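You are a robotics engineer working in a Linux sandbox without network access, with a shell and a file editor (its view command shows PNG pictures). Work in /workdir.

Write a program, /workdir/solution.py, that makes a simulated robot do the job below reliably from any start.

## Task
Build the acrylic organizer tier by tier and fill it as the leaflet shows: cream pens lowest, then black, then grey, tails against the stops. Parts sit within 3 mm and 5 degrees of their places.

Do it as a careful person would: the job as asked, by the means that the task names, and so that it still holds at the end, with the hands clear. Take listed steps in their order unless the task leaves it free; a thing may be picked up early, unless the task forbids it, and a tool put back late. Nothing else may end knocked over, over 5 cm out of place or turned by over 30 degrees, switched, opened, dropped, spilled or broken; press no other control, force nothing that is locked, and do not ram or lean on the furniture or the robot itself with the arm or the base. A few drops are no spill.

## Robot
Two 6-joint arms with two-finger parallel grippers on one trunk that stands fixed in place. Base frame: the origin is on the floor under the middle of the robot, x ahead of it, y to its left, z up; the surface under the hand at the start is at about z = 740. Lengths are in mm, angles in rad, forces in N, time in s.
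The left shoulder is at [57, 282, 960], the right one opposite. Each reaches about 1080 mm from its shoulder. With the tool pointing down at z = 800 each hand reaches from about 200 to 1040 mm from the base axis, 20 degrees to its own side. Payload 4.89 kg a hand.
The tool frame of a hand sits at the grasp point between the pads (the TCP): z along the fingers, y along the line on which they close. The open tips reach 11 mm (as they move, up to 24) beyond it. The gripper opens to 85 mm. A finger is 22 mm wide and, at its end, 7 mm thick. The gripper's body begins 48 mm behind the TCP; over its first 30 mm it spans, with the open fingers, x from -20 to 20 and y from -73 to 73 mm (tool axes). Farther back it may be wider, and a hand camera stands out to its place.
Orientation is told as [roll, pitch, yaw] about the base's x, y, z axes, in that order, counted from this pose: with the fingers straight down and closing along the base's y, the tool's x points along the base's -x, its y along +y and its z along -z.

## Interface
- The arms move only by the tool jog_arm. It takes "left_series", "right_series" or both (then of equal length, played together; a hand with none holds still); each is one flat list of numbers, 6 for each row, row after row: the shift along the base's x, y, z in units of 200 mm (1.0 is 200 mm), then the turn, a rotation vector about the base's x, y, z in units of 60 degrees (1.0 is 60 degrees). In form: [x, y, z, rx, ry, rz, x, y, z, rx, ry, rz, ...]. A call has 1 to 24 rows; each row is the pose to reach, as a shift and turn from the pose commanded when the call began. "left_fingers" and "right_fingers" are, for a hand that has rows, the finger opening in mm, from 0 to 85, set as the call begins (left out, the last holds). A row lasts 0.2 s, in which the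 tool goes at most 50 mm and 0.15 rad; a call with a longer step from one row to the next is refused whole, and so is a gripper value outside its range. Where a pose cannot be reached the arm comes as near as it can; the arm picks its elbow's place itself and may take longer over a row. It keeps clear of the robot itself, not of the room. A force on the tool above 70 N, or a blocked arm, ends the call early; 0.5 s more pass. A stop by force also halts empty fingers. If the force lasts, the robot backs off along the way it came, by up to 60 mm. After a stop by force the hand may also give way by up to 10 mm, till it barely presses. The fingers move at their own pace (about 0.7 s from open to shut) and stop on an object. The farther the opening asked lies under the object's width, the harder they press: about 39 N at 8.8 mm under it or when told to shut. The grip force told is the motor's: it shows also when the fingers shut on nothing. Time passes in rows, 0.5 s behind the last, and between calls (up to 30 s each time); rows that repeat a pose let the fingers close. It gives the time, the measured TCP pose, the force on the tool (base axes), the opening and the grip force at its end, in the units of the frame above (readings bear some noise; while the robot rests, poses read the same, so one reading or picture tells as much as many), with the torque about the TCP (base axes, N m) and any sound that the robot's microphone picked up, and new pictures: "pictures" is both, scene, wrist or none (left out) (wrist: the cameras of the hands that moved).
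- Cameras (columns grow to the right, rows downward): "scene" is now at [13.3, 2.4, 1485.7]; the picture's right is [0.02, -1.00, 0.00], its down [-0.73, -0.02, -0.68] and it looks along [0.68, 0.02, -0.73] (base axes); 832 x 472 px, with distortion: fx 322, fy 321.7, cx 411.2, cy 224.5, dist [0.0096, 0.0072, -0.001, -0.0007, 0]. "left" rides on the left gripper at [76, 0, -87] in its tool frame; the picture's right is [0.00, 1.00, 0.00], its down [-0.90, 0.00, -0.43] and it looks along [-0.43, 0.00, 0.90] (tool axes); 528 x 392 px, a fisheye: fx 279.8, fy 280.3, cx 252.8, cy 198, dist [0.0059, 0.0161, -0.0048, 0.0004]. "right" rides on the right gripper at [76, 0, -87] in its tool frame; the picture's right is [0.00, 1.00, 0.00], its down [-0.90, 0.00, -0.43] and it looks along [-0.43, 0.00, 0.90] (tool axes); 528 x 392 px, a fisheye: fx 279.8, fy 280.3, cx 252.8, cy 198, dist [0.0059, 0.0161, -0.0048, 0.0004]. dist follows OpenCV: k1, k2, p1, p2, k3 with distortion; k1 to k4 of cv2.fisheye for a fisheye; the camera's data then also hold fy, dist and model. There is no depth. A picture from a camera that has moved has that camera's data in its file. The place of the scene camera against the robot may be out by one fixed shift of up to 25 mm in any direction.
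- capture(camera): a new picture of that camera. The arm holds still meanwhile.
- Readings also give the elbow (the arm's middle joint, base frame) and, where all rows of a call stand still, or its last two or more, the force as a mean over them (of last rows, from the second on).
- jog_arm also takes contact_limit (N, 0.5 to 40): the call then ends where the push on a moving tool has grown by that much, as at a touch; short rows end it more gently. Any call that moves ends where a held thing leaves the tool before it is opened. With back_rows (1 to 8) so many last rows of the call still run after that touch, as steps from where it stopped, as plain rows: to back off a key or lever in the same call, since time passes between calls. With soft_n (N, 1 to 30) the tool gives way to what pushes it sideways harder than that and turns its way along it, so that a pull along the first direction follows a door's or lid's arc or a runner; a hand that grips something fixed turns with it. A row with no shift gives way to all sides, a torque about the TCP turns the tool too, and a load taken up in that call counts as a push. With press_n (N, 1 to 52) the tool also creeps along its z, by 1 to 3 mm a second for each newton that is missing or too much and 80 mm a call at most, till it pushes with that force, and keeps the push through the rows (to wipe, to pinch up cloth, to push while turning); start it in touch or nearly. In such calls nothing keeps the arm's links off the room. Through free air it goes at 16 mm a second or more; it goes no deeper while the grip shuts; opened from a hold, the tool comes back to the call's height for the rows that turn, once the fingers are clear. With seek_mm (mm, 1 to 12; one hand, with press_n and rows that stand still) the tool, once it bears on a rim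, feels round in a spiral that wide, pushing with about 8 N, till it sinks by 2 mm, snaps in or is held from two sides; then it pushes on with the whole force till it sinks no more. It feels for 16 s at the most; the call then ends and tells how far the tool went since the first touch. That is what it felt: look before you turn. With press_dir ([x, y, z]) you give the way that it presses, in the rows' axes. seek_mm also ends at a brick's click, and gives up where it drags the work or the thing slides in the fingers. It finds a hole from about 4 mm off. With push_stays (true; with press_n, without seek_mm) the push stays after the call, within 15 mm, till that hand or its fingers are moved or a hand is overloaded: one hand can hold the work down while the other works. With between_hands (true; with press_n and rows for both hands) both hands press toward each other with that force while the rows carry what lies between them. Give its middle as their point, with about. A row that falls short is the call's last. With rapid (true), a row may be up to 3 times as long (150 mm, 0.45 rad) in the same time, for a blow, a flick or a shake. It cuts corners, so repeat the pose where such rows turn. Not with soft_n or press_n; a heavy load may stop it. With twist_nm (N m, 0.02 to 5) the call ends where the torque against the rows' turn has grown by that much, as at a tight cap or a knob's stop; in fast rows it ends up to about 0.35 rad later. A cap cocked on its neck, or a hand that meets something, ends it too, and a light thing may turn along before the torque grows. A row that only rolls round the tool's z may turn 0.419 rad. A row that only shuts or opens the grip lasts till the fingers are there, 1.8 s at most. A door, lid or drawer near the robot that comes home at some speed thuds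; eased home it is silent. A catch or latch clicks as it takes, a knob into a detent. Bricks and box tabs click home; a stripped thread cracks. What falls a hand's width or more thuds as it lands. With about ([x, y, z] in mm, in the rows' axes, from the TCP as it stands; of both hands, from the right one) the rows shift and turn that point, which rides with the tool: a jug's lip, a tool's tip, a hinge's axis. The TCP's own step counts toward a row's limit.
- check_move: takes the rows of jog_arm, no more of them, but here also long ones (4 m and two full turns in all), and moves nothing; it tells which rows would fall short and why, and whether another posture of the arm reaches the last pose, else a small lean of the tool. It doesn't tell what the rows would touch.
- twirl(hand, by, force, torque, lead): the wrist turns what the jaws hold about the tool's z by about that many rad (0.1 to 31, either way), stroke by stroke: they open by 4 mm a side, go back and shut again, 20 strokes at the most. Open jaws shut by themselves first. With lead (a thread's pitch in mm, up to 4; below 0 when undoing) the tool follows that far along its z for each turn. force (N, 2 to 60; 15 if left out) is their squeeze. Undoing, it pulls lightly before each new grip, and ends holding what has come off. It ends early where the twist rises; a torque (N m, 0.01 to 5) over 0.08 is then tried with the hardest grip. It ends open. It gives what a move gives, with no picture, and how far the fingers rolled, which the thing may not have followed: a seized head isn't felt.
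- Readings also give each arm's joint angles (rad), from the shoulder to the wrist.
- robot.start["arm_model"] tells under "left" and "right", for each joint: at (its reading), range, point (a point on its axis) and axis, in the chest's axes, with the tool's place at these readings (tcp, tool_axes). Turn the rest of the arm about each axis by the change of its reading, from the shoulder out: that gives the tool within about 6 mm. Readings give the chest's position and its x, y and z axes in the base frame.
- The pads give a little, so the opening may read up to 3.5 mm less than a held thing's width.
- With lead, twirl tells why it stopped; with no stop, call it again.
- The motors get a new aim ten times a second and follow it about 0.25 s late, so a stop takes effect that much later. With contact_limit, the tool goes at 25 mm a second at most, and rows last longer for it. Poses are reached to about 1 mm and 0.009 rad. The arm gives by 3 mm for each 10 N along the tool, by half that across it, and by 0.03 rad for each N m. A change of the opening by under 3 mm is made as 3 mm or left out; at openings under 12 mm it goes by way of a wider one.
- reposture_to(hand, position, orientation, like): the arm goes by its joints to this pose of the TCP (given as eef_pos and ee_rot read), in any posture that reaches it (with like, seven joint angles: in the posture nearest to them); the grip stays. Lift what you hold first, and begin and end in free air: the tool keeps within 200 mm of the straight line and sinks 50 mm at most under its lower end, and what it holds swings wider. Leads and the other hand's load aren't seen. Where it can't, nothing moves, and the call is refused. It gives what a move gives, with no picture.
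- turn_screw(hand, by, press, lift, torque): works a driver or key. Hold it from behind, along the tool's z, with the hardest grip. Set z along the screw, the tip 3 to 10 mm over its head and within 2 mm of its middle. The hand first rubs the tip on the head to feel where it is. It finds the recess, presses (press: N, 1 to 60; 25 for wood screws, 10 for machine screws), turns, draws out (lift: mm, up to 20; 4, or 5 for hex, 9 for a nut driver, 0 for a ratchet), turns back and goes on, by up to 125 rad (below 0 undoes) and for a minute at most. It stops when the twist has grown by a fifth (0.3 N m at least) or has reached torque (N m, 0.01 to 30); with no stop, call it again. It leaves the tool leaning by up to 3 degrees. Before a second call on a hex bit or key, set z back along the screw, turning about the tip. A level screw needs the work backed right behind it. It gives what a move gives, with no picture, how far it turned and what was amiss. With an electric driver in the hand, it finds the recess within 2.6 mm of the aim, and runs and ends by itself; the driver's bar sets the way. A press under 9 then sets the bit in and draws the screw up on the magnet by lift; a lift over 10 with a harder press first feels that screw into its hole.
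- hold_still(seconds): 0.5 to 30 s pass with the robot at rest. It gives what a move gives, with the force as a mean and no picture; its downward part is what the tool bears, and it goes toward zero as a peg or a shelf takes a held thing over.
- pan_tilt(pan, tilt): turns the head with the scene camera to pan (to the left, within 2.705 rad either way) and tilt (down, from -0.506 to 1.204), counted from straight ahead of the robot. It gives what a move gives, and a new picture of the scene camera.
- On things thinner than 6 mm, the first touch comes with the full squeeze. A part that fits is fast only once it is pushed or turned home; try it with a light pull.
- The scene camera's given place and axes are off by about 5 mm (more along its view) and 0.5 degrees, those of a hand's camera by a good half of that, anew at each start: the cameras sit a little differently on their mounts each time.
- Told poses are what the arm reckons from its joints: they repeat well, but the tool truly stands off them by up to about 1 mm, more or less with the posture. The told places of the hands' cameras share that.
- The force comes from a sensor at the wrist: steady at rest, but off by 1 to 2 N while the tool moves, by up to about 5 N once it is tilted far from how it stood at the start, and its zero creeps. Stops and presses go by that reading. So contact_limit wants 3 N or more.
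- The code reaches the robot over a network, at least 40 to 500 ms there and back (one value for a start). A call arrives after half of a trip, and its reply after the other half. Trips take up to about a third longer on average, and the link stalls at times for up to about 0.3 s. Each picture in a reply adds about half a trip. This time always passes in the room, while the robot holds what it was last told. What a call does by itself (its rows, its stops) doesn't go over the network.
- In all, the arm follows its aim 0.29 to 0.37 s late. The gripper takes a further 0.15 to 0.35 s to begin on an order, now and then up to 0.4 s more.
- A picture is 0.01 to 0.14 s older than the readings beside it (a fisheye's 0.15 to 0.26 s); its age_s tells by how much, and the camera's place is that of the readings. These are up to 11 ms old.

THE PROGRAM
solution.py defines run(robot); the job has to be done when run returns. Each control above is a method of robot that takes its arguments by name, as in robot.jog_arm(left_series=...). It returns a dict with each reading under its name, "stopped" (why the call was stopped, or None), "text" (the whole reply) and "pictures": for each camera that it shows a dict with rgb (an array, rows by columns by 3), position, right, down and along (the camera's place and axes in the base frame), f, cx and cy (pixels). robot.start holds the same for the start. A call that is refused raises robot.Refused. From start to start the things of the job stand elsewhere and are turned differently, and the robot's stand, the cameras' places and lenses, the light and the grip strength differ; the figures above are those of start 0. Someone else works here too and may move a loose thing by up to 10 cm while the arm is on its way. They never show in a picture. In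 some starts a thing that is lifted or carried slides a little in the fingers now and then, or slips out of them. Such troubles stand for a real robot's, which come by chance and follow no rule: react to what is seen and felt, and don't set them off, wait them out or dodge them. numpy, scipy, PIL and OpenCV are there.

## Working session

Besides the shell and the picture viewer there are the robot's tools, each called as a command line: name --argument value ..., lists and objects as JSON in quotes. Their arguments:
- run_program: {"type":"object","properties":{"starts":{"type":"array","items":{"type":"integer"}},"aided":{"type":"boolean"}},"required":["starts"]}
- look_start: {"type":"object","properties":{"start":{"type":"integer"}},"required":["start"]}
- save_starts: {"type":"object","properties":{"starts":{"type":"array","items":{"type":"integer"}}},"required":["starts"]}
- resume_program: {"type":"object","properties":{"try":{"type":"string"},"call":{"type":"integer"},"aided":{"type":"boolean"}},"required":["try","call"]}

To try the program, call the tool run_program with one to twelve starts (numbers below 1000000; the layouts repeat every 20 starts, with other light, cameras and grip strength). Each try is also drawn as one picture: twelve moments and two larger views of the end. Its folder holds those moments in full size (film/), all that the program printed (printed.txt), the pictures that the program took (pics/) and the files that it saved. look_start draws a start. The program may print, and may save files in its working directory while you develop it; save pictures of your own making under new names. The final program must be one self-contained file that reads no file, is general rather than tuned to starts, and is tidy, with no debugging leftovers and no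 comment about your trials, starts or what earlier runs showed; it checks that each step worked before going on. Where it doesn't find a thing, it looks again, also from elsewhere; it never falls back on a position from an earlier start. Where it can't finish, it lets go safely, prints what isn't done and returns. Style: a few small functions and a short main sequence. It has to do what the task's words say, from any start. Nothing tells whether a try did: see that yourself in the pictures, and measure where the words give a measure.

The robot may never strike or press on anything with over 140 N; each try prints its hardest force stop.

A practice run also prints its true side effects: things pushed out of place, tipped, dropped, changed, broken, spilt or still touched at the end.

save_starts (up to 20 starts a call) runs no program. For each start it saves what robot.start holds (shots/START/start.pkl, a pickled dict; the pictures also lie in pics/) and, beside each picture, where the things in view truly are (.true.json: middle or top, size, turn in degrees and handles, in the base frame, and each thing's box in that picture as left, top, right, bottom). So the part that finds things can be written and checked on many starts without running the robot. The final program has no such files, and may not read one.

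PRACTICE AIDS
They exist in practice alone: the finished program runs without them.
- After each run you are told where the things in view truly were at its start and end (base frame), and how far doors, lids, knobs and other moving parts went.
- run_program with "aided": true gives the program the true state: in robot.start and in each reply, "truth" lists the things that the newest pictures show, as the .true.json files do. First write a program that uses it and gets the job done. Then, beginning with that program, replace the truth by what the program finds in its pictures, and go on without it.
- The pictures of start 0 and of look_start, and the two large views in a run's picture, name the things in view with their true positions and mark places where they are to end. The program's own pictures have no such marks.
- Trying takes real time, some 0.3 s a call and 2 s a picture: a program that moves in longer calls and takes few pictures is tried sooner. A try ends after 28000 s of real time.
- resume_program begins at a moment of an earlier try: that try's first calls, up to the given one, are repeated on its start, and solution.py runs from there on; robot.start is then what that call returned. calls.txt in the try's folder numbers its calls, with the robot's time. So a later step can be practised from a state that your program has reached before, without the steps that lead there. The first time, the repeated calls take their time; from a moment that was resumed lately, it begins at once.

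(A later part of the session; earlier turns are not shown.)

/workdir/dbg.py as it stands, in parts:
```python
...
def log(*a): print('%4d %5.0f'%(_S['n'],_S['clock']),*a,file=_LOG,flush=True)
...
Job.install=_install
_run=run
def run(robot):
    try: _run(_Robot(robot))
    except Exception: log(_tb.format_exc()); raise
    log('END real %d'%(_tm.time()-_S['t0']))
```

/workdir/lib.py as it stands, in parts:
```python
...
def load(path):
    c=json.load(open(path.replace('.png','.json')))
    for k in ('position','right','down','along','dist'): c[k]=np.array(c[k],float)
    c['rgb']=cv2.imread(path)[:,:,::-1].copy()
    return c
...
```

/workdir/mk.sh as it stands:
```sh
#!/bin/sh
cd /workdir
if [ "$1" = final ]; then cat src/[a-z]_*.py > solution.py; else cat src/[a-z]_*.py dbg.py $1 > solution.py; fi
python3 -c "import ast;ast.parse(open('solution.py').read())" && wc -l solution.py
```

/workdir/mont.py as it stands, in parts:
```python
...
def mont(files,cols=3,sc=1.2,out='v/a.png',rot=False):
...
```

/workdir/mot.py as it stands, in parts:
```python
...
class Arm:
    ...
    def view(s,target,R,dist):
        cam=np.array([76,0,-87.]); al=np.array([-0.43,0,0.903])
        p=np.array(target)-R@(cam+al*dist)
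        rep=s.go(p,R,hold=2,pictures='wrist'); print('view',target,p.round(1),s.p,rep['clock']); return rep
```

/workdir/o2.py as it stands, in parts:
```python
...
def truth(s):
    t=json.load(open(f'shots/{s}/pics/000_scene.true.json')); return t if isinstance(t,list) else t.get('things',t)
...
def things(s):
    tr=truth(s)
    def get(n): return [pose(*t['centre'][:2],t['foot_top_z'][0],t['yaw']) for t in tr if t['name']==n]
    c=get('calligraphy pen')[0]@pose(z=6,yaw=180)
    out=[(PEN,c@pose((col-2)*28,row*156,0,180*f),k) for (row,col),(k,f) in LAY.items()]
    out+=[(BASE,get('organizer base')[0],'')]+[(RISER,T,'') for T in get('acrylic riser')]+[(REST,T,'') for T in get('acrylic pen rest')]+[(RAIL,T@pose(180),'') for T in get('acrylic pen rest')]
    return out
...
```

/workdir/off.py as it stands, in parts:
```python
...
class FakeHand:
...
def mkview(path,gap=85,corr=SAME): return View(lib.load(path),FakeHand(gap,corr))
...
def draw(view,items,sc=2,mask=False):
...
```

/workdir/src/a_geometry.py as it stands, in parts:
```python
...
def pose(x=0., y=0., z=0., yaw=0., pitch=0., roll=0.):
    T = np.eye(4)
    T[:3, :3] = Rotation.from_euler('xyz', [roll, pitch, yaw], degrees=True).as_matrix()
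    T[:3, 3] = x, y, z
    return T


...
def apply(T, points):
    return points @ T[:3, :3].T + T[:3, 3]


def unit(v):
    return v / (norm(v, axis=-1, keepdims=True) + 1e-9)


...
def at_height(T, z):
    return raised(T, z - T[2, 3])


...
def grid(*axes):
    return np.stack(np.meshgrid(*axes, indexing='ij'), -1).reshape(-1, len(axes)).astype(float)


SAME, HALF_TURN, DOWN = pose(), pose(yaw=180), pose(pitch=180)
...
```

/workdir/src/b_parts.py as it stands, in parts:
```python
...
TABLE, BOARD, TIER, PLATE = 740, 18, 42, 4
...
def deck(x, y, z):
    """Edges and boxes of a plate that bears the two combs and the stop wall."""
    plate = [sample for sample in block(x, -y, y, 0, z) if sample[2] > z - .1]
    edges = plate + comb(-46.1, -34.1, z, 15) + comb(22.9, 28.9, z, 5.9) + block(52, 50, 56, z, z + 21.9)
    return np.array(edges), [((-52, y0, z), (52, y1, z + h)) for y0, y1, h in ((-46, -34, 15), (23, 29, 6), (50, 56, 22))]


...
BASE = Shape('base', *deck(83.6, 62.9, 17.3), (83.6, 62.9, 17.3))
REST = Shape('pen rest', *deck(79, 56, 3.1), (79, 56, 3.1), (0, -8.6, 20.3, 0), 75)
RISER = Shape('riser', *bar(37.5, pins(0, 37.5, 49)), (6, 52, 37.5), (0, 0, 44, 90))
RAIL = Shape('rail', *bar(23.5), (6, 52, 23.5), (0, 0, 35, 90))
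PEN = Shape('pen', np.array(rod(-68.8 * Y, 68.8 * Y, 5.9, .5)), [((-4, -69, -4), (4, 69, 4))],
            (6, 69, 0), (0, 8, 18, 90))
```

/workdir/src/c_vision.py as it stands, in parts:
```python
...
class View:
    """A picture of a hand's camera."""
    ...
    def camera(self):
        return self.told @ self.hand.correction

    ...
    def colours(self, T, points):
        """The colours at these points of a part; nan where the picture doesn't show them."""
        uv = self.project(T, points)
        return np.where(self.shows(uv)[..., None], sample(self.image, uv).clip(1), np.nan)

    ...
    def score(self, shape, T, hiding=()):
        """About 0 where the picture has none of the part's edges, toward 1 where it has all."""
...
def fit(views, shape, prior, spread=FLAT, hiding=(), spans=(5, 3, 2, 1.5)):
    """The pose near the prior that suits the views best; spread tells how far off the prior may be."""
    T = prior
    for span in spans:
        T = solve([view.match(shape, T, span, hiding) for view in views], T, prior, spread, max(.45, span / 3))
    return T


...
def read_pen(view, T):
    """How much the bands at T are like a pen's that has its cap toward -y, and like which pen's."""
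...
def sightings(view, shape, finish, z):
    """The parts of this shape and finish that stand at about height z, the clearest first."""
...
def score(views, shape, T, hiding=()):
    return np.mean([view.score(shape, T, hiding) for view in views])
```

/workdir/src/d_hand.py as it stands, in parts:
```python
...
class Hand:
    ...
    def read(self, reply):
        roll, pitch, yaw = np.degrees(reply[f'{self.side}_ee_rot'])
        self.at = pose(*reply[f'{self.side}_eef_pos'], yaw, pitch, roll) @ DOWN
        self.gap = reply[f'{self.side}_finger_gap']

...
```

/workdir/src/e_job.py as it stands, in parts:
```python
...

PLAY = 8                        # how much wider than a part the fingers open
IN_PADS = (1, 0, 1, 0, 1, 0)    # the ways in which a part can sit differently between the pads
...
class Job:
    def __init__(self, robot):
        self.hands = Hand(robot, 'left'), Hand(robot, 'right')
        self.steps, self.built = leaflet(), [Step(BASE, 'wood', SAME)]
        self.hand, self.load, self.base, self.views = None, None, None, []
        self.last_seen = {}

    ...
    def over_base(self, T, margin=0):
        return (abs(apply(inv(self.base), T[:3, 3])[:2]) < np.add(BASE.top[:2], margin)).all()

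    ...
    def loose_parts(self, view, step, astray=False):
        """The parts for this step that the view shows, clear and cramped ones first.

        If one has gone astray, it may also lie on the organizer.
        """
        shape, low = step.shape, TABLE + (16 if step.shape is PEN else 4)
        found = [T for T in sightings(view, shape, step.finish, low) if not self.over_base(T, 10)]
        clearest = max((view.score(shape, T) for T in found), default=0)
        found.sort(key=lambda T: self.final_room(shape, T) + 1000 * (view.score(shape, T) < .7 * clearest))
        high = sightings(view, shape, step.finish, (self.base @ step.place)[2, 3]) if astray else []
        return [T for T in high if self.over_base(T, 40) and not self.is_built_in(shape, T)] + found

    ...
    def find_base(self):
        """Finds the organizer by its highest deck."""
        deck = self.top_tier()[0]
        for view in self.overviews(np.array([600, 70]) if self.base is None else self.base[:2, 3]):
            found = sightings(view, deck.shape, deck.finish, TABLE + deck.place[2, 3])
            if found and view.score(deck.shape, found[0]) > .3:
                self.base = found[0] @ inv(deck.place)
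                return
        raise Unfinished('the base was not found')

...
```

View /workdir/v/a.png

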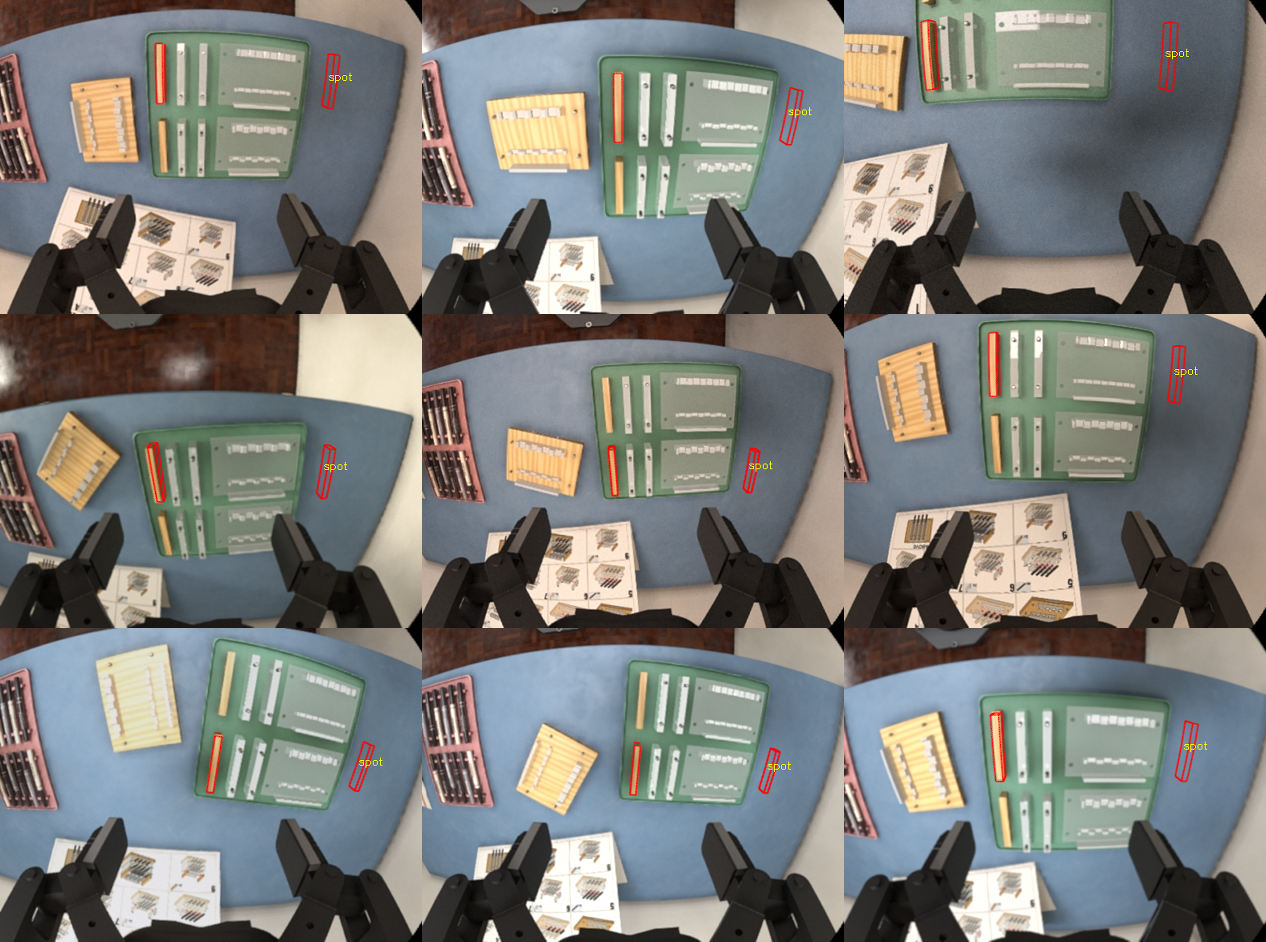

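```bash
cd /workdir && cat > o10.py <<'EOF'
from o2 import *
import types
from multiprocessing import Pool
def sat(view,shape,T):
    hx,hy=np.add(shape.top[:2],8)
    ring=np.vstack([grid((-hx,hx),np.linspace(-hy,hy,15),[0]),grid(np.linspace(-hx,hx,7),(-hy-10,hy+10),[0])])
    c=view.colours(at_height(T,TABLE+4),ring); return np.nanmedian(np.ptp(c,axis=1)/c.max(1))
def one(s):
    out=[]; th=things(s)
    for side in ('left','right'):
        v=mkview(f'shots/{s}/pics/000_{side}.png')
        for sh,fin,z in ((RAIL,'wood',744),(RISER,'acrylic',744),(REST,'acrylic',744),(PEN,'cream',756)):
            for T in sightings(v,sh,fin,z):
                true=any(a is sh and norm((T-P)[:2,3])<16 for a,P,k in th)
                out.append((s,side,sh.name,true,int(T[0,3]),int(T[1,3]),round(v.score(sh,T),2),round(float(sat(v,sh,T)),2)))
    return out
with Pool(2) as p: R=sum(p.map(one,range(20)),[])
for n in ('rail','riser','pen rest','pen'):
    print(n,'true sat',np.round(np.percentile([r[-1] for r in R if r[2]==n and r[3]],[0,2,10,50]),2))
    print('   false',[(r[0],*r[4:]) for r in R if r[2]==n and not r[3]])
EOF
time python3 o10.py
```

```text
rail true sat [0.16 0.17 0.2  0.25]
   false [(0, 644, -555, 0.56, 0.24), (0, 638, -573, 0.38, 0.23), (0, 781, -441, 0.37, 0.2), (1, 572, 210, 0.58, 0.25), (1, 489, 222, 0.51, 0.3), (1, 435, 169, 0.43, 0.27), (2, 530, 88, 0.5, 0.2), (2, 883, 28, 0.34, 0.12), (2, 892, -43, 0.33, 0.25), (2, 648, 100, 0.29, 0.29), (2, 647, 105, 0.5, 0.33), (2, 539, 130, 0.3, 0.23), (3, 532, 124, 0.54, 0.18), (3, 514, 124, 0.48, 0.39), (3, 911, 306, 0.44, 0.22), (3, 851, -31, 0.29, 0.07), (3, 930, -112, 0.45, 0.08), (3, 499, -469, 0.32, 0.25), (4, 491, 16, 0.53, 0.26), (4, 712, -283, 0.36, 0.23), (5, 680, 362, 0.69, 0.25), (5, 682, 326, 0.62, 0.25), (5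, 485, 431, 0.56, 0.25), (5, 882, 276, 0.42, 0.13), (5, 630, -76, 0.4, 0.44), (5, 588, 464, 0.35, 0.19), (5, 716, 434, 0.34, 0.2), (5, 537, -101, 0.31, 0.49), (5, 643, -234, 0.41, 0.4), (5, 488, -176, 0.39, 0.35), (5, 729, 93, 0.36, 0.38), (5, 545, -459, 0.35, 0.27), (5, 540, -474, 0.29, 0.26), (6, 555, 238, 0.61, 0.21), (6, 555, 90, 0.6, 0.37), (6, 894, 251, 0.41, 0.12), (6, 554, 234, 0.31, 0.31), (7, 902, 194, 0.51, 0.16), (7, 540, -244, 0.47, 0.41), (7, 636, -219, 0.44, 0.39), (7, 606, -73, 0.36, 0.45), (7, 541, -312, 0.7, 0.37), (7, 679, -236, 0.46, 0.36), (7, 677, -372, 0.45, 0.41), (8, 640, -16, 0.4, 0.39), (8, 616, 344, 0.35, 0.22), (8, 494, -9, 0.32, 0.44), (8, 540, -313, 0.66, 0.34), (8, 541, -258, 0.53, 0.32), (8, 687, -489, 0.44, 0.2), (8, 573, -60, 0.42, 0.44), (8, 529, 129, 0.42, 0.27), (8, 651, -233, 0.39, 0.32), (8, 639, -29, 0.35, 0.44), (8, 540, -622, 0.35, 0.27), (9, 623, 151, 0.69, 0.28), (9, 449, -408, 0.44, 0.17), (10, 653, -562, 0.36, 0.18), (11, 628, 63, 0.62, 0.27), (11, 512, 38, 0.43, 0.28), (12, 612, 67, 0.42, 0.24), (12, 525, 82, 0.35, 0.3), (12, 570, 208, 0.52, 0.31), (12, 436, 220, 0.41, 0.3), (12, 630, -393, 0.31, 0.14), (13, 523, 41, 0.63, 0.32), (13, 478, 100, 0.58, 0.17), (13, 486, 137, 0.61, 0.24), (14, 592, -7, 0.29, 0.3), (14, 537, -59, 0.35, 0.37), (14, 600, -18, 0.33, 0.34), (15, 589, -205, 0.51, 0.36), (15, 559, -33, 0.48, 0.43), (15, 496, -233, 0.32, 0.32), (15, 610, -99, 0.29, 0.32), (15, 501, -594, 0.42, 0.25), (15, 460, -307, 0.39, 0.27), (15, 689, -78, 0.37, 0.4), (16, 658, 98, 0.4, 0.41), (16, 562, 87, 0.4, 0.28), (16, 714, 46, 0.38, 0.37), (16, 682, -254, 0.29, 0.31), (17, 759, -114, 0.43, 0.33), (17, 797, -244, 0.41, 0.38), (17, 646, -510, 0.35, 0.29), (17, 643, -522, 0.31, 0.24), (18, 719, 217, 0.38, 0.27), (18, 608, -413,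 0.42, 0.23), (18, 734, -289, 0.41, 0.11), (19, 565, 144, 0.47, 0.31), (19, 623, 225, 0.3, 0.33), (19, 671, -156, 0.52, 0.3), (19, 660, 327, 0.49, 0.37), (19, 570, 155, 0.44, 0.35), (19, 634, 188, 0.34, 0.32), (19, 558, 225, 0.33, 0.37)]
riser true sat [0.15 0.15 0.2  0.23]
   false [(0, 742, -150, 0.39, 0.38), (1, 585, -194, 0.34, 0.24), (2, 650, -101, 0.39, 0.26), (2, 635, -216, 0.37, 0.29), (5, 642, -232, 0.3, 0.39), (7, 498, -255, 0.33, 0.23), (12, 566, 205, 0.31, 0.36), (13, 855, 144, 0.28, 0.25), (14, 591, -186, 0.4, 0.26), (16, 687, -137, 0.34, 0.28), (17, 740, -195, 0.29, 0.16), (19, 517, 361, 0.29, 0.26)]
pen rest true sat [0.2  0.21 0.22 0.25]
   false [(5, 886, 212, 0.35, 0.18), (13, 911, 423, 0.31, 0.13)]
pen true sat [0.08 0.13 0.2  0.27]
   false [(0, 673, 365, 0.37, 0.19), (1, 538, 536, 0.44, 0.25), (4, 460, -608, 0.5, 0.1), (7, 663, 218, 0.36, 0.23), (14, 530, 363, 0.41, 0.13), (14, 621, 229, 0.39, 0.29), (17, 678, 433, 0.52, 0.14), (17, 655, 304, 0.36, 0.24)]
real	3m48.562s
user	6m50.689s
sys	0m1.690s
```

```bash
cd /workdir && python3 - <<'EOF'
from o2 import *
for s in range(20):
    th=things(s); b=[T for sh,T,k in th if sh is BASE][0]
    print(s,b[:2,3].round(),int(max(T[0,3] for sh,T,k in th)-b[0,3]),int(min(T[0,3] for sh,T,k in th)-b[0,3]),[(t['name'],t['centre']) for t in truth(s) if 'pen' not in t['name'] and 'riser' not in t['name'] and 'base' not in t['name']],end=' | ')
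EOF
```

```text
0 [698.  79.] 68 -91 [] | 1 [506. 180.] 114 -59 [] | 2 [587. 101.] 88 -87 [] | 3 [476. 123.] 137 -27 [] | 4 [463. -33.] 100 -58 [] | 5 [666. 118.] 16 -155 [] | 6 [568. 161.] 95 -70 [] | 7 [640. -13.] 32 -129 [] | 8 [566. -19.] 103 -54 [] | 9 [562. 151.] 9 -162 [] | 10 [479.  64.] 148 -23 [] | 11 [571.  57.] 55 -102 [] | 12 [539.  38.] 89 -96 [] | 13 [541. 113.] 128 -40 [] | 14 [525. -22.] 95 -62 [] | 15 [620. -52.] 8 -157 [] | 16 [644.  68.] 80 -93 [] | 17 [616.  74.] 162 0 [] | 18 [695. 167.] 10 -146 [] | 19 [561. 198.] 102 -60 [] | 
```

```bash
cd /workdir && python3 - <<'EOF'
p='src/e_job.py'; s=open(p).read()
s=s.replace("if not self.over_base(T, 10)]\n","if not self.over_base(T, 10) and T[0, 3] < self.back]\n")
s=s.replace("self.hand, self.load, self.base, self.views = None, None, None, []","self.hand, self.load, self.base, self.back, self.views = None, None, None, None, []")
s=s.replace("""                self.base = found[0] @ inv(deck.place)
""","""                self.base = found[0] @ inv(deck.place)
                self.back = self.back or self.base[0, 3] + DEPTH
""")
s=s.replace("PLAY = 8 ","DEPTH = 205                     # of the working space behind the base; farther back stands the leaflet\nPLAY = 8 ")
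open(p,'w').write(s)
EOF
./mk.sh
```

```text
980 solution.py
```

run_program --starts '[200,311,418,526]' --aided true

```text
start 200: the program crashed; ended at 220 s after 105 calls; force stops 0; side effects: none; picture: runs/009_start200/film.png
truly, at the start (base frame, mm): organizer base middle [698.0, 79.0, 760.0], turned -180.0 degrees; sign pen middle [610.0, -243.0, 756.0], turned 92.0 degrees; sign pen middle [762.0, -153.0, 756.0], turned -88.0 degrees; sign pen middle [768.0, -293.0, 756.0], turned 92.0 degrees; sign pen middle [607.0, -187.0, 756.0], turned 92.0 degrees; acrylic riser middle [613.0, 272.0, 769.0], turned -91.0 degrees; acrylic riser middle [749.0, 269.0, 769.0], turned -91.0 degrees; acrylic pen rest middle [616.0, 380.0, 757.0], turned -91.0 degrees; technical pen middle [606.0, -159.0, 756.0], turned 92.0 degrees; technical pen middle [764.0, -209.0, 756.0], turned 92.0 degrees; technical pen middle [611.0, -271.0, 756.0], turned -88.0 degrees; technical pen middle [767.0, -265.0, 756.0], turned 92.0 degrees; acrylic riser middle [612.0, 236.0, 769.0], turned -91.0 degrees; acrylic riser middle [748.0, 233.0, 769.0], turned -91.0 degrees; acrylic pen rest middle [752.0, 377.0, 757.0], turned -91.0 degrees; calligraphy pen middle [609.0, -215.0, 756.0], turned 92.0 degrees
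truly, at the end (base frame, mm): organizer base middle [698.0, 79.0, 760.0], turned -180.0 degrees; sign pen middle [610.0, -243.0, 756.0], turned 92.0 degrees; sign pen middle [762.0, -153.0, 756.0], turned -88.0 degrees; sign pen middle [768.0, -293.0, 756.0], turned 92.0 degrees; sign pen middle [607.0, -187.0, 756.0], turned 92.0 degrees; acrylic riser middle [613.0, 272.0, 769.0], turned -91.0 degrees; acrylic riser middle [749.0, 269.0, 769.0], turned -91.0 degrees; acrylic pen rest middle [616.0, 380.0, 757.0], turned -91.0 degrees; technical pen middle [606.0, -159.0, 756.0], turned 92.0 degrees; technical pen middle [764.0, -209.0, 756.0], turned 92.0 degrees; technical pen middle [611.0, -271.0, 756.0], turned -88.0 degrees; technical pen middle [767.0, -265.0, 756.0], turned 92.0 degrees; acrylic riser middle [612.0, 236.0, 769.0], turned -91.0 degrees; acrylic riser middle [748.0, 233.0, 769.0], turned -91.0 degrees; acrylic pen rest middle [752.0, 377.0, 757.0], turned -91.0 degrees; calligraphy pen middle [609.0, -215.0, 756.0], turned 92.0 degrees
Traceback (most recent call last):
  File "solution.py", line 978, in run
    try: _run(_Robot(robot))
         ~~~~^^^^^^^^^^^^^^^
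  File "solution.py", line 899, in run
    job.build()
    ~~~~~~~~~^^
  File "solution.py", line 880, in build
    self.install(self.left_to_do()[0])
    ~~~~~~~~~~~~^^^^^^^^^^^^^^^^^^^^^^
  File "solution.py", line 974, in _install
    _S['stops']=0; log('STEP',j.steps.index(step),step.finish,step.shape.name,'real %d'%(_tm.time()-_S['t0'])); return _inst(j,step)
                                                                                                                       ~~~~~^^^^^^^^
  File "solution.py", line 847, in install
    goal = self.fetch(step, [place, place @ HALF_TURN] if step.shape in (RISER, RAIL) else [place])
  File "solution.py", line 838, in fetch
    for guess in self.loose_parts(view, step, astray)[:4]:
                 ~~~~~~~~~~~~~~~~^^^^^^^^^^^^^^^^^^^^
  File "solution.py", line 932, in g
    r=f(self,*a,**k); after(self,r,*a,**k); return r
                      ~~~~~^^^^^^^^^^^^^^^
  File "solution.py", line 948, in <lambda>
    _wrap(Job,'loose_parts',lambda j,r,v,step,a=0:log('  loose v',v.id,j.hand.side[0],'astray'*a,[(int(T[0,3]),int(T[1,3]),int(T[2,3]),round(v.score(step.shape,T),2)) for T in r]))
                                                                                      ~~~~~~~~^~
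TypeError: can't multiply sequence by non-int of type 'numpy.bool'

start 311: the program crashed; ended at 215 s after 105 calls; force stops 0; side effects: none; picture: runs/009_start311/film.png
truly, at the start (base frame, mm): organizer base middle [571.0, 57.0, 760.0], turned 119.0 degrees; sign pen middle [470.0, -189.0, 756.0], turned 89.0 degrees; sign pen middle [627.0, -108.0, 756.0], turned -91.0 degrees; sign pen middle [625.0, -248.0, 756.0], turned 89.0 degrees; sign pen middle [470.0, -133.0, 756.0], turned 89.0 degrees; acrylic riser middle [473.0, 320.0, 769.0], turned -93.0 degrees; acrylic riser middle [609.0, 314.0, 769.0], turned -93.0 degrees; acrylic pen rest middle [478.0, 428.0, 757.0], turned -93.0 degrees; technical pen middle [471.0, -105.0, 756.0], turned 89.0 degrees; technical pen middle [626.0, -164.0, 756.0], turned 89.0 degrees; technical pen middle [469.0, -217.0, 756.0], turned -91.0 degrees; technical pen middle [625.0, -220.0, 756.0], turned 89.0 degrees; acrylic riser middle [472.0, 284.0, 769.0], turned -93.0 degrees; acrylic riser middle [607.0, 278.0, 769.0], turned -93.0 degrees; acrylic pen rest middle [614.0, 422.0, 757.0], turned -93.0 degrees; calligraphy pen middle [470.0, -161.0, 756.0], turned 89.0 degrees
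truly, at the end (base frame, mm): organizer base middle [571.0, 57.0, 760.0], turned 119.0 degrees; sign pen middle [470.0, -189.0, 756.0], turned 89.0 degrees; sign pen middle [627.0, -108.0, 756.0], turned -91.0 degrees; sign pen middle [607.0, 32.0, 776.0], turned -61.0 degrees; sign pen middle [470.0, -133.0, 756.0], turned 89.0 degrees; acrylic riser middle [473.0, 320.0, 769.0], turned -93.0 degrees; acrylic riser middle [609.0, 314.0, 769.0], turned -93.0 degrees; acrylic pen rest middle [478.0, 428.0, 757.0], turned -93.0 degrees; technical pen middle [471.0, -105.0, 756.0], turned 89.0 degrees; technical pen middle [626.0, -164.0, 756.0], turned 89.0 degrees; technical pen middle [469.0, -217.0, 756.0], turned -91.0 degrees; technical pen middle [625.0, -219.0, 756.0], turned 89.0 degrees; acrylic riser middle [472.0, 284.0, 769.0], turned -93.0 degrees; acrylic riser middle [607.0, 278.0, 769.0], turned -93.0 degrees; acrylic pen rest middle [614.0, 422.0, 757.0], turned -93.0 degrees; calligraphy pen middle [470.0, -161.0, 756.0], turned 89.0 degrees
Traceback (most recent call last):
  File "solution.py", line 978, in run
    try: _run(_Robot(robot))
         ~~~~^^^^^^^^^^^^^^^
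  File "solution.py", line 899, in run
    job.build()
    ~~~~~~~~~^^
  File "solution.py", line 880, in build
    self.install(self.left_to_do()[0])
    ~~~~~~~~~~~~^^^^^^^^^^^^^^^^^^^^^^
  File "solution.py", line 974, in _install
    _S['stops']=0; log('STEP',j.steps.index(step),step.finish,step.shape.name,'real %d'%(_tm.time()-_S['t0'])); return _inst(j,step)
                                                                                                                       ~~~~~^^^^^^^^
  File "solution.py", line 847, in install
    goal = self.fetch(step, [place, place @ HALF_TURN] if step.shape in (RISER, RAIL) else [place])
  File "solution.py", line 838, in fetch
    for guess in self.loose_parts(view, step, astray)[:4]:
                 ~~~~~~~~~~~~~~~~^^^^^^^^^^^^^^^^^^^^
  File "solution.py", line 932, in g
    r=f(self,*a,**k); after(self,r,*a,**k); return r
                      ~~~~~^^^^^^^^^^^^^^^
  File "solution.py", line 948, in <lambda>
    _wrap(Job,'loose_parts',lambda j,r,v,step,a=0:log('  loose v',v.id,j.hand.side[0],'astray'*a,[(int(T[0,3]),int(T[1,3]),int(T[2,3]),round(v.score(step.shape,T),2)) for T in r]))
                                                                                      ~~~~~~~~^~
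TypeError: can't multiply sequence by non-int of type 'numpy.bool'

start 418: the program crashed; ended at 288 s after 136 calls; force stops 0; side effects: none; picture: runs/009_start418/film.png
truly, at the start (base frame, mm): organizer base middle [695.0, 167.0, 760.0], turned 149.0 degrees; sign pen middle [549.0, -123.0, 756.0], turned 90.0 degrees; sign pen middle [705.0, -41.0, 756.0], turned -90.0 degrees; sign pen middle [704.0, -181.0, 756.0], turned 90.0 degrees; sign pen middle [549.0, -67.0, 756.0], turned 90.0 degrees; acrylic riser middle [556.0, 417.0, 769.0], turned -94.0 degrees; acrylic riser middle [692.0, 409.0, 769.0], turned -94.0 degrees; acrylic pen rest middle [563.0, 525.0, 757.0], turned -94.0 degrees; technical pen middle [549.0, -39.0, 756.0], turned 90.0 degrees; technical pen middle [705.0, -97.0, 756.0], turned 90.0 degrees; technical pen middle [549.0, -151.0, 756.0], turned -90.0 degrees; technical pen middle [705.0, -153.0, 756.0], turned 90.0 degrees; acrylic riser middle [554.0, 381.0, 769.0], turned -94.0 degrees; acrylic riser middle [690.0, 373.0, 769.0], turned -94.0 degrees; acrylic pen rest middle [699.0, 516.0, 757.0], turned -94.0 degrees; calligraphy pen middle [549.0, -95.0, 756.0], turned 90.0 degrees
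truly, at the end (base frame, mm): organizer base middle [695.0, 167.0, 760.0], turned 149.0 degrees; sign pen middle [549.0, -123.0, 756.0], turned 90.0 degrees; sign pen middle [705.0, -41.0, 756.0], turned -90.0 degrees; sign pen middle [704.0, -181.0, 756.0], turned 90.0 degrees; sign pen middle [739.0, 164.0, 777.0], turned -31.0 degrees; acrylic riser middle [556.0, 417.0, 769.0], turned -94.0 degrees; acrylic riser middle [692.0, 409.0, 769.0], turned -94.0 degrees; acrylic pen rest middle [563.0, 525.0, 757.0], turned -94.0 degrees; technical pen middle [549.0, -39.0, 756.0], turned 90.0 degrees; technical pen middle [705.0, -97.0, 756.0], turned 90.0 degrees; technical pen middle [549.0, -151.0, 756.0], turned -90.0 degrees; technical pen middle [705.0, -153.0, 756.0], turned 90.0 degrees; acrylic riser middle [554.0, 381.0, 769.0], turned -94.0 degrees; acrylic riser middle [690.0, 373.0, 769.0], turned -94.0 degrees; acrylic pen rest middle [699.0, 516.0, 757.0], turned -94.0 degrees; calligraphy pen middle [549.0, -97.0, 756.0], turned 89.0 degrees
Traceback (most recent call last):
  File "solution.py", line 978, in run
    try: _run(_Robot(robot))
         ~~~~^^^^^^^^^^^^^^^
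  File "solution.py", line 899, in run
    job.build()
    ~~~~~~~~~^^
  File "solution.py", line 880, in build
    self.install(self.left_to_do()[0])
    ~~~~~~~~~~~~^^^^^^^^^^^^^^^^^^^^^^
  File "solution.py", line 974, in _install
    _S['stops']=0; log('STEP',j.steps.index(step),step.finish,step.shape.name,'real %d'%(_tm.time()-_S['t0'])); return _inst(j,step)
                                                                                                                       ~~~~~^^^^^^^^
  File "solution.py", line 847, in install
    goal = self.fetch(step, [place, place @ HALF_TURN] if step.shape in (RISER, RAIL) else [place])
  File "solution.py", line 838, in fetch
    for guess in self.loose_parts(view, step, astray)[:4]:
                 ~~~~~~~~~~~~~~~~^^^^^^^^^^^^^^^^^^^^
  File "solution.py", line 932, in g
    r=f(self,*a,**k); after(self,r,*a,**k); return r
                      ~~~~~^^^^^^^^^^^^^^^
  File "solution.py", line 948, in <lambda>
    _wrap(Job,'loose_parts',lambda j,r,v,step,a=0:log('  loose v',v.id,j.hand.side[0],'astray'*a,[(int(T[0,3]),int(T[1,3]),int(T[2,3]),round(v.score(step.shape,T),2)) for T in r]))
                                                                                      ~~~~~~~~^~
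TypeError: can't multiply sequence by non-int of type 'numpy.bool'

start 526: the program ran to its end; ended at 107 s after 34 calls; force stops 0; side effects: none; picture: runs/009_start526/film.png
truly, at the start (base frame, mm): organizer base middle [568.0, 161.0, 760.0], turned -90.0 degrees; sign pen middle [498.0, -148.0, 756.0], turned 90.0 degrees; sign pen middle [654.0, -63.0, 756.0], turned -90.0 degrees; sign pen middle [655.0, -203.0, 756.0], turned 90.0 degrees; sign pen middle [498.0, -92.0, 756.0], turned 90.0 degrees; acrylic riser middle [527.0, 367.0, 769.0], turned -90.0 degrees; acrylic riser middle [663.0, 367.0, 769.0], turned -90.0 degrees; acrylic pen rest middle [527.0, 475.0, 757.0], turned -90.0 degrees; technical pen middle [498.0, -64.0, 756.0], turned 90.0 degrees; technical pen middle [654.0, -119.0, 756.0], turned 90.0 degrees; technical pen middle [499.0, -176.0, 756.0], turned -90.0 degrees; technical pen middle [655.0, -175.0, 756.0], turned 90.0 degrees; acrylic riser middle [527.0, 331.0, 769.0], turned -90.0 degrees; acrylic riser middle [663.0, 331.0, 769.0], turned -90.0 degrees; acrylic pen rest middle [663.0, 475.0, 757.0], turned -90.0 degrees; calligraphy pen middle [498.0, -120.0, 756.0], turned 90.0 degrees
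truly, at the end (base frame, mm): organizer base middle [568.0, 161.0, 760.0], turned -90.0 degrees; sign pen middle [498.0, -148.0, 756.0], turned 90.0 degrees; sign pen middle [654.0, -63.0, 756.0], turned -90.0 degrees; sign pen middle [655.0, -203.0, 756.0], turned 90.0 degrees; sign pen middle [498.0, -92.0, 756.0], turned 90.0 degrees; acrylic riser middle [527.0, 367.0, 769.0], turned -90.0 degrees; acrylic riser middle [663.0, 367.0, 769.0], turned -90.0 degrees; acrylic pen rest middle [527.0, 475.0, 757.0], turned -90.0 degrees; technical pen middle [498.0, -64.0, 756.0], turned 90.0 degrees; technical pen middle [654.0, -119.0, 756.0], turned 90.0 degrees; technical pen middle [499.0, -176.0, 756.0], turned -90.0 degrees; technical pen middle [655.0, -175.0, 756.0], turned 90.0 degrees; acrylic riser middle [527.0, 331.0, 769.0], turned -90.0 degrees; acrylic riser middle [663.0, 331.0, 769.0], turned -90.0 degrees; acrylic pen rest middle [663.0, 475.0, 757.0], turned -90.0 degrees; calligraphy pen middle [498.0, -120.0, 756.0], turned 90.0 degrees
Stopped: the left camera could not be calibrated.
Not done: cream pen at [-39. -20.  36.] on the base.
Not done: cream pen at [-13. -20.  36.] on the base.
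Not done: cream pen at [ 13. -20.  36.] on the base.
Not done: cream pen at [ 39. -20.  36.] on the base.
Not done: acrylic riser at [-70.   0.  18.] on the base.
Not done: acrylic riser at [70.  0. 18.] on the base.
Not done: acrylic pen rest at [ 0.  0. 56.] on the base.
Not done: black pen at [-39. -20.  78.] on the base.
Not done: black pen at [-13. -20.  78.] on the base.
Not done: black pen at [ 13. -20.  78.] on the base.
Not done: black pen at [ 39. -20.  78.] on the base.
Not done: acrylic riser at [-70.   0.  60.] on the base.
Not done: acrylic riser at [70.  0. 60.] on the base.
Not done: acrylic pen rest at [ 0.  0. 98.] on the base.
Not done: grey pen at [-39. -20. 120.] on the base.
Not done: grey pen at [-13. -20. 120.] on the base.
Not done: grey pen at [ 13. -20. 120.] on the base.
Not done: grey pen at [ 39. -20. 120.] on the base.
Not done: wood rail at [-70.   0. 102.] on the base.
Not done: wood rail at [ 70.   0. 102.] on the base.
```

```bash
cd /workdir && python3 - <<'EOF'
p='dbg.py'; s=open(p).read()
s=s.replace("'astray'*a","'astray'*int(a)")
s=s.replace("        r=f(self,*a,**k); after(self,r,*a,**k); return r","        r=f(self,*a,**k)\n        try: after(self,r,*a,**k)\n        except Exception: log('DBGERR',_tb.format_exc()[-300:])\n        return r")
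s=s.replace("_run=run\n","_print=print\ndef print(*a,**k):\n    if k: return _print(*a,**k)\n    log('PRINT',*a); _S['p']=_S.get('p',0)+1\n    if _S['p']<3: _print(*a)\n_run=run\n")
s=s.replace("except Exception: log(_tb.format_exc()); raise","except Exception: log(_tb.format_exc()); _print('CRASH see log')")
open(p,'w').write(s)
EOF
for s in 200 311 418 526; do echo == $s; grep -v "^ *File\|^    \S\|^Trace\|~~" runs/009_start$s/log.txt | cut -c1-210; done
```

```text
== 200
   3     5 BASE 695.2 82.2 740.0 0.0 -0.0 -179.6
  11    23 CALIB left 697.1 79.5 740.0 -0.0 0.0 179.8 | -1.7 -1.2 -0.5 -0.4 -0.2 0.6
  21    53 CALIB right 697.6 78.1 740.0 0.0 0.0 -179.7 | 2.6 -1.3 1.4 -0.1 0.0 -0.4
  23    67   loose v 9 r  [(610, 198, 743, 0.8), (746, 196, 743, 0.67), (729, -148, 744, 0.36), (635, -179, 743, 0.33), (637, -234, 743, 0.42)]
  26    76   free_spot v 10 610.1 518.4 740.0 0.0 0.0 89.0
  30    82   survey l v [11, 12] 697.2 79.9 740.0 0.0 -0.0 179.9 [0.81, 0.77]
  34    90   tri v [13, 14] 610.2 200.3 744.9 0.3 0.2 88.4 [0.66, 0.69]
  39    98   pick l 12.0 0.1 0.0 35.3 -179.6 -0.2 90.0
  45   110   set_down 610.1 518.4 740.0 0.0 0.0 89.0
  48   115   loose v 16 l  [(747, 196, 743, 0.59), (726, -147, 744, 0.33)]
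  50   121   free_spot v 17 747.5 516.9 740.0 0.0 0.0 88.4
  54   130   tri v [18, 19] 746.8 197.1 743.5 -0.2 -0.1 88.4 [0.69, 0.77]
  59   138   pick l 12.0 -0.5 0.0 35.4 179.6 0.1 90.0
  65   150   set_down 747.5 516.9 740.0 0.0 0.0 88.4
  68   154   loose v 21 l  [(726, -147, 744, 0.39)]
  68   154 STEP 0 cream pen real 110
  70   158   loose v 22 l  [(609, -237, 755, 0.56), (764, -293, 755, 0.66), (764, -153, 755, 0.39), (606, -190, 755, 0.43)]
  75   171   survey r v [23, 24] 697.8 78.3 740.0 0.0 -0.0 -179.6 [0.85, 0.85]
  80   181   tri v [25, 26] 719.6 -239.7 756.5 1.8 -0.0 -87.3 [0.41, 0.28]
  80   181   !!!REJECT 609.5 -237.7 756.0 -0.0 0.0 -94.1
  86   190   tri v [27, 28] 761.3 -154.4 756.1 0.0 0.0 92.4 [0.56, 0.71]
  86   190   !!!REJECT 764.1 -293.3 756.0 0.0 0.0 -89.3
  92   199   tri v [29, 30] 926.5 -70.0 748.2 1.0 0.0 -103.3 [0.38, 0.21]
  92   199   !!!REJECT 764.2 -153.2 756.0 -0.0 0.0 92.9
  98   210   tri v [31, 32] 662.3 -214.0 755.6 -0.1 0.0 92.5 [0.63, 0.63]
 100   214    STOP touch [654.4, -213.9, 779.9] 20.0 [-0.1, 0.1, 0.6]
 102   217   !!!PICK FAILED r 20.0 None
 102   217 STEP 0 cream pen real 146
 105   220 Traceback (most recent call last):
TypeError: can't multiply sequence by non-int of type 'numpy.bool'

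== 311
   3     4 BASE 569.8 55.4 740.0 -0.0 -0.0 118.4
  11    21 CALIB left 570.4 58.2 740.0 0.0 0.0 118.9 | 0.9 -0.7 4.8 0.0 0.4 -0.2
  21    48 CALIB right 569.9 56.1 740.0 0.0 0.0 118.6 | -1.1 3.9 4.0 0.2 -0.4 0.5
  23    62   loose v 9 r  [(605, 240, 744, 0.58), (470, 247, 744, 0.8), (586, -103, 743, 0.37), (470, 235, 744, 0.42), (493, -183, 743, 0.33)]
  25    69   free_spot v 10 586.9 -323.8 740.0 0.0 0.0 88.0
  29    74   survey r v [11, 12] 569.9 56.2 740.0 0.0 0.0 118.6 [0.81, 0.83]
  35    90   tri v [13, 14] 643.7 -110.7 738.4 -0.1 0.0 88.4 [0.42, 0.24]
  35    90   !!!REJECT 586.9 -103.8 744.0 0.0 0.0 88.0
  37    93   loose v 15 r  [(606, 240, 743, 0.66), (470, 247, 743, 0.79)]
  37    93 STEP 0 cream pen real 75
  39    97   loose v 16 r  []
  41   101   loose v 17 r  [(468, -134, 755, 0.79), (467, -190, 755, 0.8), (679, 410, 756, 0.3)]
  47   115   tri v [18, 19] 470.0 -133.9 755.0 0.8 0.0 -91.5 [0.68, 0.63]
  47   115   !!!REJECT 468.2 -134.6 756.0 -0.0 0.0 -92.1
  53   123   tri v [20, 21] 468.5 -190.2 755.2 -0.6 0.0 -91.2 [0.66, 0.71]
  53   123   !!!REJECT 467.2 -190.5 756.0 -0.0 0.0 -92.1
  60   136   survey l v [22, 23] 570.2 58.4 740.0 0.0 0.0 119.0 [0.81, 0.8]
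  62   140   !!!REJECT 679.9 410.3 756.0 -0.0 0.0 173.0
  64   146   loose v 25 l  [(626, -106, 755, 0.8), (625, -246, 755, 0.76)]
  69   157   survey r v [26, 27] 569.8 56.6 740.0 0.0 0.0 118.5 [0.8, 0.81]
  71   159   !!!REJECT 626.9 -106.6 756.0 0.0 0.0 89.3
  77   171   survey l v [29, 30] 570.3 58.3 740.0 0.0 0.0 119.0 [0.8, 0.8]
  82   179   tri v [31, 32] 624.2 -246.4 755.0 0.6 -0.0 -91.0 [0.83, 0.82]
  87   186   pick l 11.9 8.5 0.0 18.4 -179.3 0.0 -90.0
  91   193       TRUTH sign pen [607.0, 33.0, 805.0] -61.0 81
  91   193   inhand v 33 34 0.1 0.5 0.3 -0.0 -0.7 0.1 0.76 | 0.0 0.4 0.3 -0.0 -0.7 0.1 0.79 | px 0.1 true [([-2.5, 0.5, 0.7], 81)] 
  91   193   hover 456 0.78
  94   199   seat -1.0 0.5 0.5 0.1 0.2 -0.0 11.9 stops 0
  99   205       TRUTH sign pen [607.0, 32.0, 776.0] -61.0 82
 101   206   survey l v [35, 36] 570.2 58.5 740.0 0.0 0.0 118.9 [0.78, 0.78]
 101   206   sits 0 pen -0.1 1.0 0.1 0.6 0.0 -0.1 [0.7, 0.78]
 101   206 STEP 1 cream pen real 137
 105   215 Traceback (most recent call last):
TypeError: can't multiply sequence by non-int of type 'numpy.bool'

== 418
   3     6 BASE 694.2 167.9 740.0 -0.0 -0.0 149.6
  11    22 CALIB left 694.8 168.3 740.0 -0.0 0.0 149.5 | 0.6 0.4 -1.4 0.1 -0.0 -0.0
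  21    52 CALIB right 695.1 165.8 740.0 0.0 -0.0 148.9 | -5.0 -0.7 -1.2 0.1 0.0 0.3
  25    71   loose v 9 l  [(686, 338, 743, 0.71), (550, 345, 743, 0.77)]
  27    77   free_spot v 10 686.2 658.4 740.0 0.0 0.0 86.7
  31    84   survey l v [11, 12] 694.7 168.4 740.0 0.0 -0.0 149.5 [0.83, 0.76]
  35    92   tri v [13, 14] 686.8 338.2 744.5 -0.2 0.0 86.6 [0.75, 0.81]
  40    99   pick l 12.2 -0.2 0.0 34.9 179.7 -0.0 90.0
  44   107    STOP touch [686.2, 658.2, 775.8] 12.2 [0.3, 0.1, 0.7]
  46   110   set_down 686.2 658.4 740.0 0.0 0.0 86.7
  49   115   loose v 16 l  [(550, 345, 743, 0.79)]
  49   115 STEP 0 cream pen real 90
  51   119   loose v 17 l  [(708, -39, 755, 0.48), (550, -67, 755, 0.66), (551, -123, 755, 0.62), (706, -184, 756, 0.57), (567, -93, 756, 0.45), (759, 523, 755, 0.37)]
  56   131   survey r v [18, 19] 695.2 165.7 740.1 0.0 0.0 148.9 [0.78, 0.8]
  62   144   tri v [20, 21] 705.7 -41.5 757.4 -1.5 -0.0 89.4 [0.61, 0.7]
  62   144   !!!REJECT 708.5 -39.6 756.0 -0.0 0.0 90.4
  70   162   tri v [22, 23] 705.6 -41.8 753.6 1.9 0.0 89.3 [0.53, 0.8]
  70   162   !!!REJECT 551.0 -67.0 756.0 0.0 0.0 -90.9
  77   175   tri v [24, 25] 549.3 -68.7 754.9 0.6 -0.0 -90.8 [0.83, 0.83]
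  77   175   !!!REJECT 551.1 -123.0 756.0 0.0 0.0 -91.2
  84   188   tri v [26, 27] 705.4 -41.8 755.0 0.4 -0.0 89.3 [0.67, 0.77]
  84   188   !!!REJECT 706.6 -184.4 756.0 0.0 -0.0 -89.3
  89   200   loose v 28 l  [(706, -40, 755, 0.72), (551, -67, 755, 0.65), (551, -123, 755, 0.6), (706, -182, 756, 0.64)]
  94   212   survey r v [29, 30] 695.1 165.7 740.1 0.0 -0.0 148.9 [0.79, 0.81]
 100   224   tri v [31, 32] 705.6 -41.7 757.1 -1.5 -0.0 89.4 [0.6, 0.73]
 100   224   !!!REJECT 706.5 -40.3 756.0 0.0 -0.0 90.5
 108   243   tri v [33, 34] 705.7 -42.1 754.3 1.3 -0.0 89.5 [0.54, 0.72]
 108   243   !!!REJECT 551.7 -67.7 756.0 0.0 0.0 -91.0
 115   255   tri v [35, 36] 549.3 -68.6 755.0 0.5 0.0 -90.8 [0.82, 0.82]
 120   262   pick r 12.2 8.1 0.0 18.1 -179.3 -0.0 -90.0
 124   269       TRUTH sign pen [739.0, 164.0, 805.0] -31.0 81
 124   269   inhand v 37 38 0.1 -0.4 -0.4 0.0 -0.1 0.0 0.8 | 0.2 -0.4 0.0 0.0 -0.4 0.0 0.75 | px 0.2 true [([0.6, -1.4, 0.5], 81)] 
 124   269   hover 469 0.73
 127   276   seat 0.7 -1.1 0.2 0.0 -0.1 -0.2 12.2 stops 0
 132   281       TRUTH sign pen [739.0, 164.0, 777.0] -31.0 82
 134   283   survey r v [39, 40] 694.9 165.8 740.1 0.0 0.0 148.9 [0.74, 0.77]
 134   283   sits 0 pen -0.0 -0.2 0.5 0.1 0.0 -0.5 [0.69, 0.79]
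 134   283 STEP 1 cream pen real 170
 136   287 Traceback (most recent call last):
TypeError: can't multiply sequence by non-int of type 'numpy.bool'

== 526
   3     6 BASE 565.0 155.2 740.0 -0.0 -0.0 -90.7
  13    38 BASE 562.7 159.0 740.0 -0.0 -0.0 -89.9
  23    70 BASE 563.1 160.1 740.0 -0.0 -0.0 -89.9
  33   102 BASE 563.1 158.5 740.0 0.0 -0.0 -89.5
  34   107 END real 86
```

```bash
cd /workdir && cat > rv.py <<'EOF'
from o2 import *
_V={}
def rviews(run):
    if run not in _V: _V[run]=pickle.load(open(f'runs/{run}/views.pkl','rb'))
    return _V[run]
def rview(run,i,corr=None):
    d=rviews(run)[i]; h=FakeHand(d['gap'],d['correction'] if corr is None else corr); h.bracket=d['bracket']
    v=View(lib.load(f"runs/{run}/pics/{d['call']:03d}_{d['side']}.png"),h); v.id=i; v.truth=d['truth']; return v
def P(x,y,z,r,p,yw): return pose(x,y,z,yw,p,r)
EOF
cat > o11.py <<'EOF'
from rv import *
ims=[]
for run,i,T in [('009_start311',19,P(470.0,-133.9,755.0,0.8,0.0,-91.5)),('009_start311',21,P(468.5,-190.2,755.2,-0.6,0.0,-91.2)),('009_start311',28,P(627,-107,756,0,0,89.3)),('009_start418',21,P(705.7,-41.5,757.4,-1.5,-0.0,89.4)),('009_start418',22,P(549.3,-68.7,755,0,0,-90.8)),('009_start200',28,P(761.3,-154.4,756.1,0,0,92.4))]:
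    v=rview(run,i); T=fit([v],PEN,T); print(run,i,read_pen(v,T),read_pen(v,T@HALF_TURN))
    y=np.arange(-66,66,.5); facing=unit(apply(inv(T),v.camera[:3,3])*(1,0,1)); rim=6*unit(facing+np.outer((-.6,-.3,0,.3,.6),np.cross(Y,facing)))
    c=np.median(v.colours(T,np.outer(y,Y)[:,None]+rim),1); l=c.mean(1); print('  nan',np.isnan(l).mean().round(2),'tint',np.nanmedian(c,0).round(),'cap',np.nanpercentile(l[y<-30],75).round(),'barrel',np.nanpercentile(l[y>-12],25).round(),np.nan_to_num(l[abs(y+20)<10][::2]).astype(int))
    ims.append(draw(v,[(PEN,T,'')],1))
mont(ims,3,1)
EOF
python3 o11.py
```

```text
009_start311 19 (np.float32(0.0), 'cream') (np.float32(0.0), 'cream')
  nan 0.0 tint [161. 142. 123.] cap 62.0 barrel 139.0 [ 51  49  54  44  69 125 155 189 205 207 210 220 178 125 122 176 203 210
 204 204]Traceback (most recent call last):
  File "/workdir/o11.py", line 4, in <module>
    v=rview(run,i); T=fit([v],PEN,T); print(run,i,read_pen(v,T),read_pen(v,T@HALF_TURN))
  File "/workdir/rv.py", line 8, in rview
    v=View(lib.load(f"runs/{run}/pics/{d['call']:03d}_{d['side']}.png"),h); v.id=i; v.truth=d['truth']; return v
           ~~~~~~~~^^^^^^^^^^^^^^^^^^^^^^^^^^^^^^^^^^^^^^^^^^^^^^^^^^^^
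  File "/workdir/lib.py", line 4, in load
    c=json.load(open(path.replace('.png','.json')))
                ~~~~^^^^^^^^^^^^^^^^^^^^^^^^^^^^^^
FileNotFoundError: [Errno 2] No such file or directory: 'runs/009_start311/pics/053_right.json'
```

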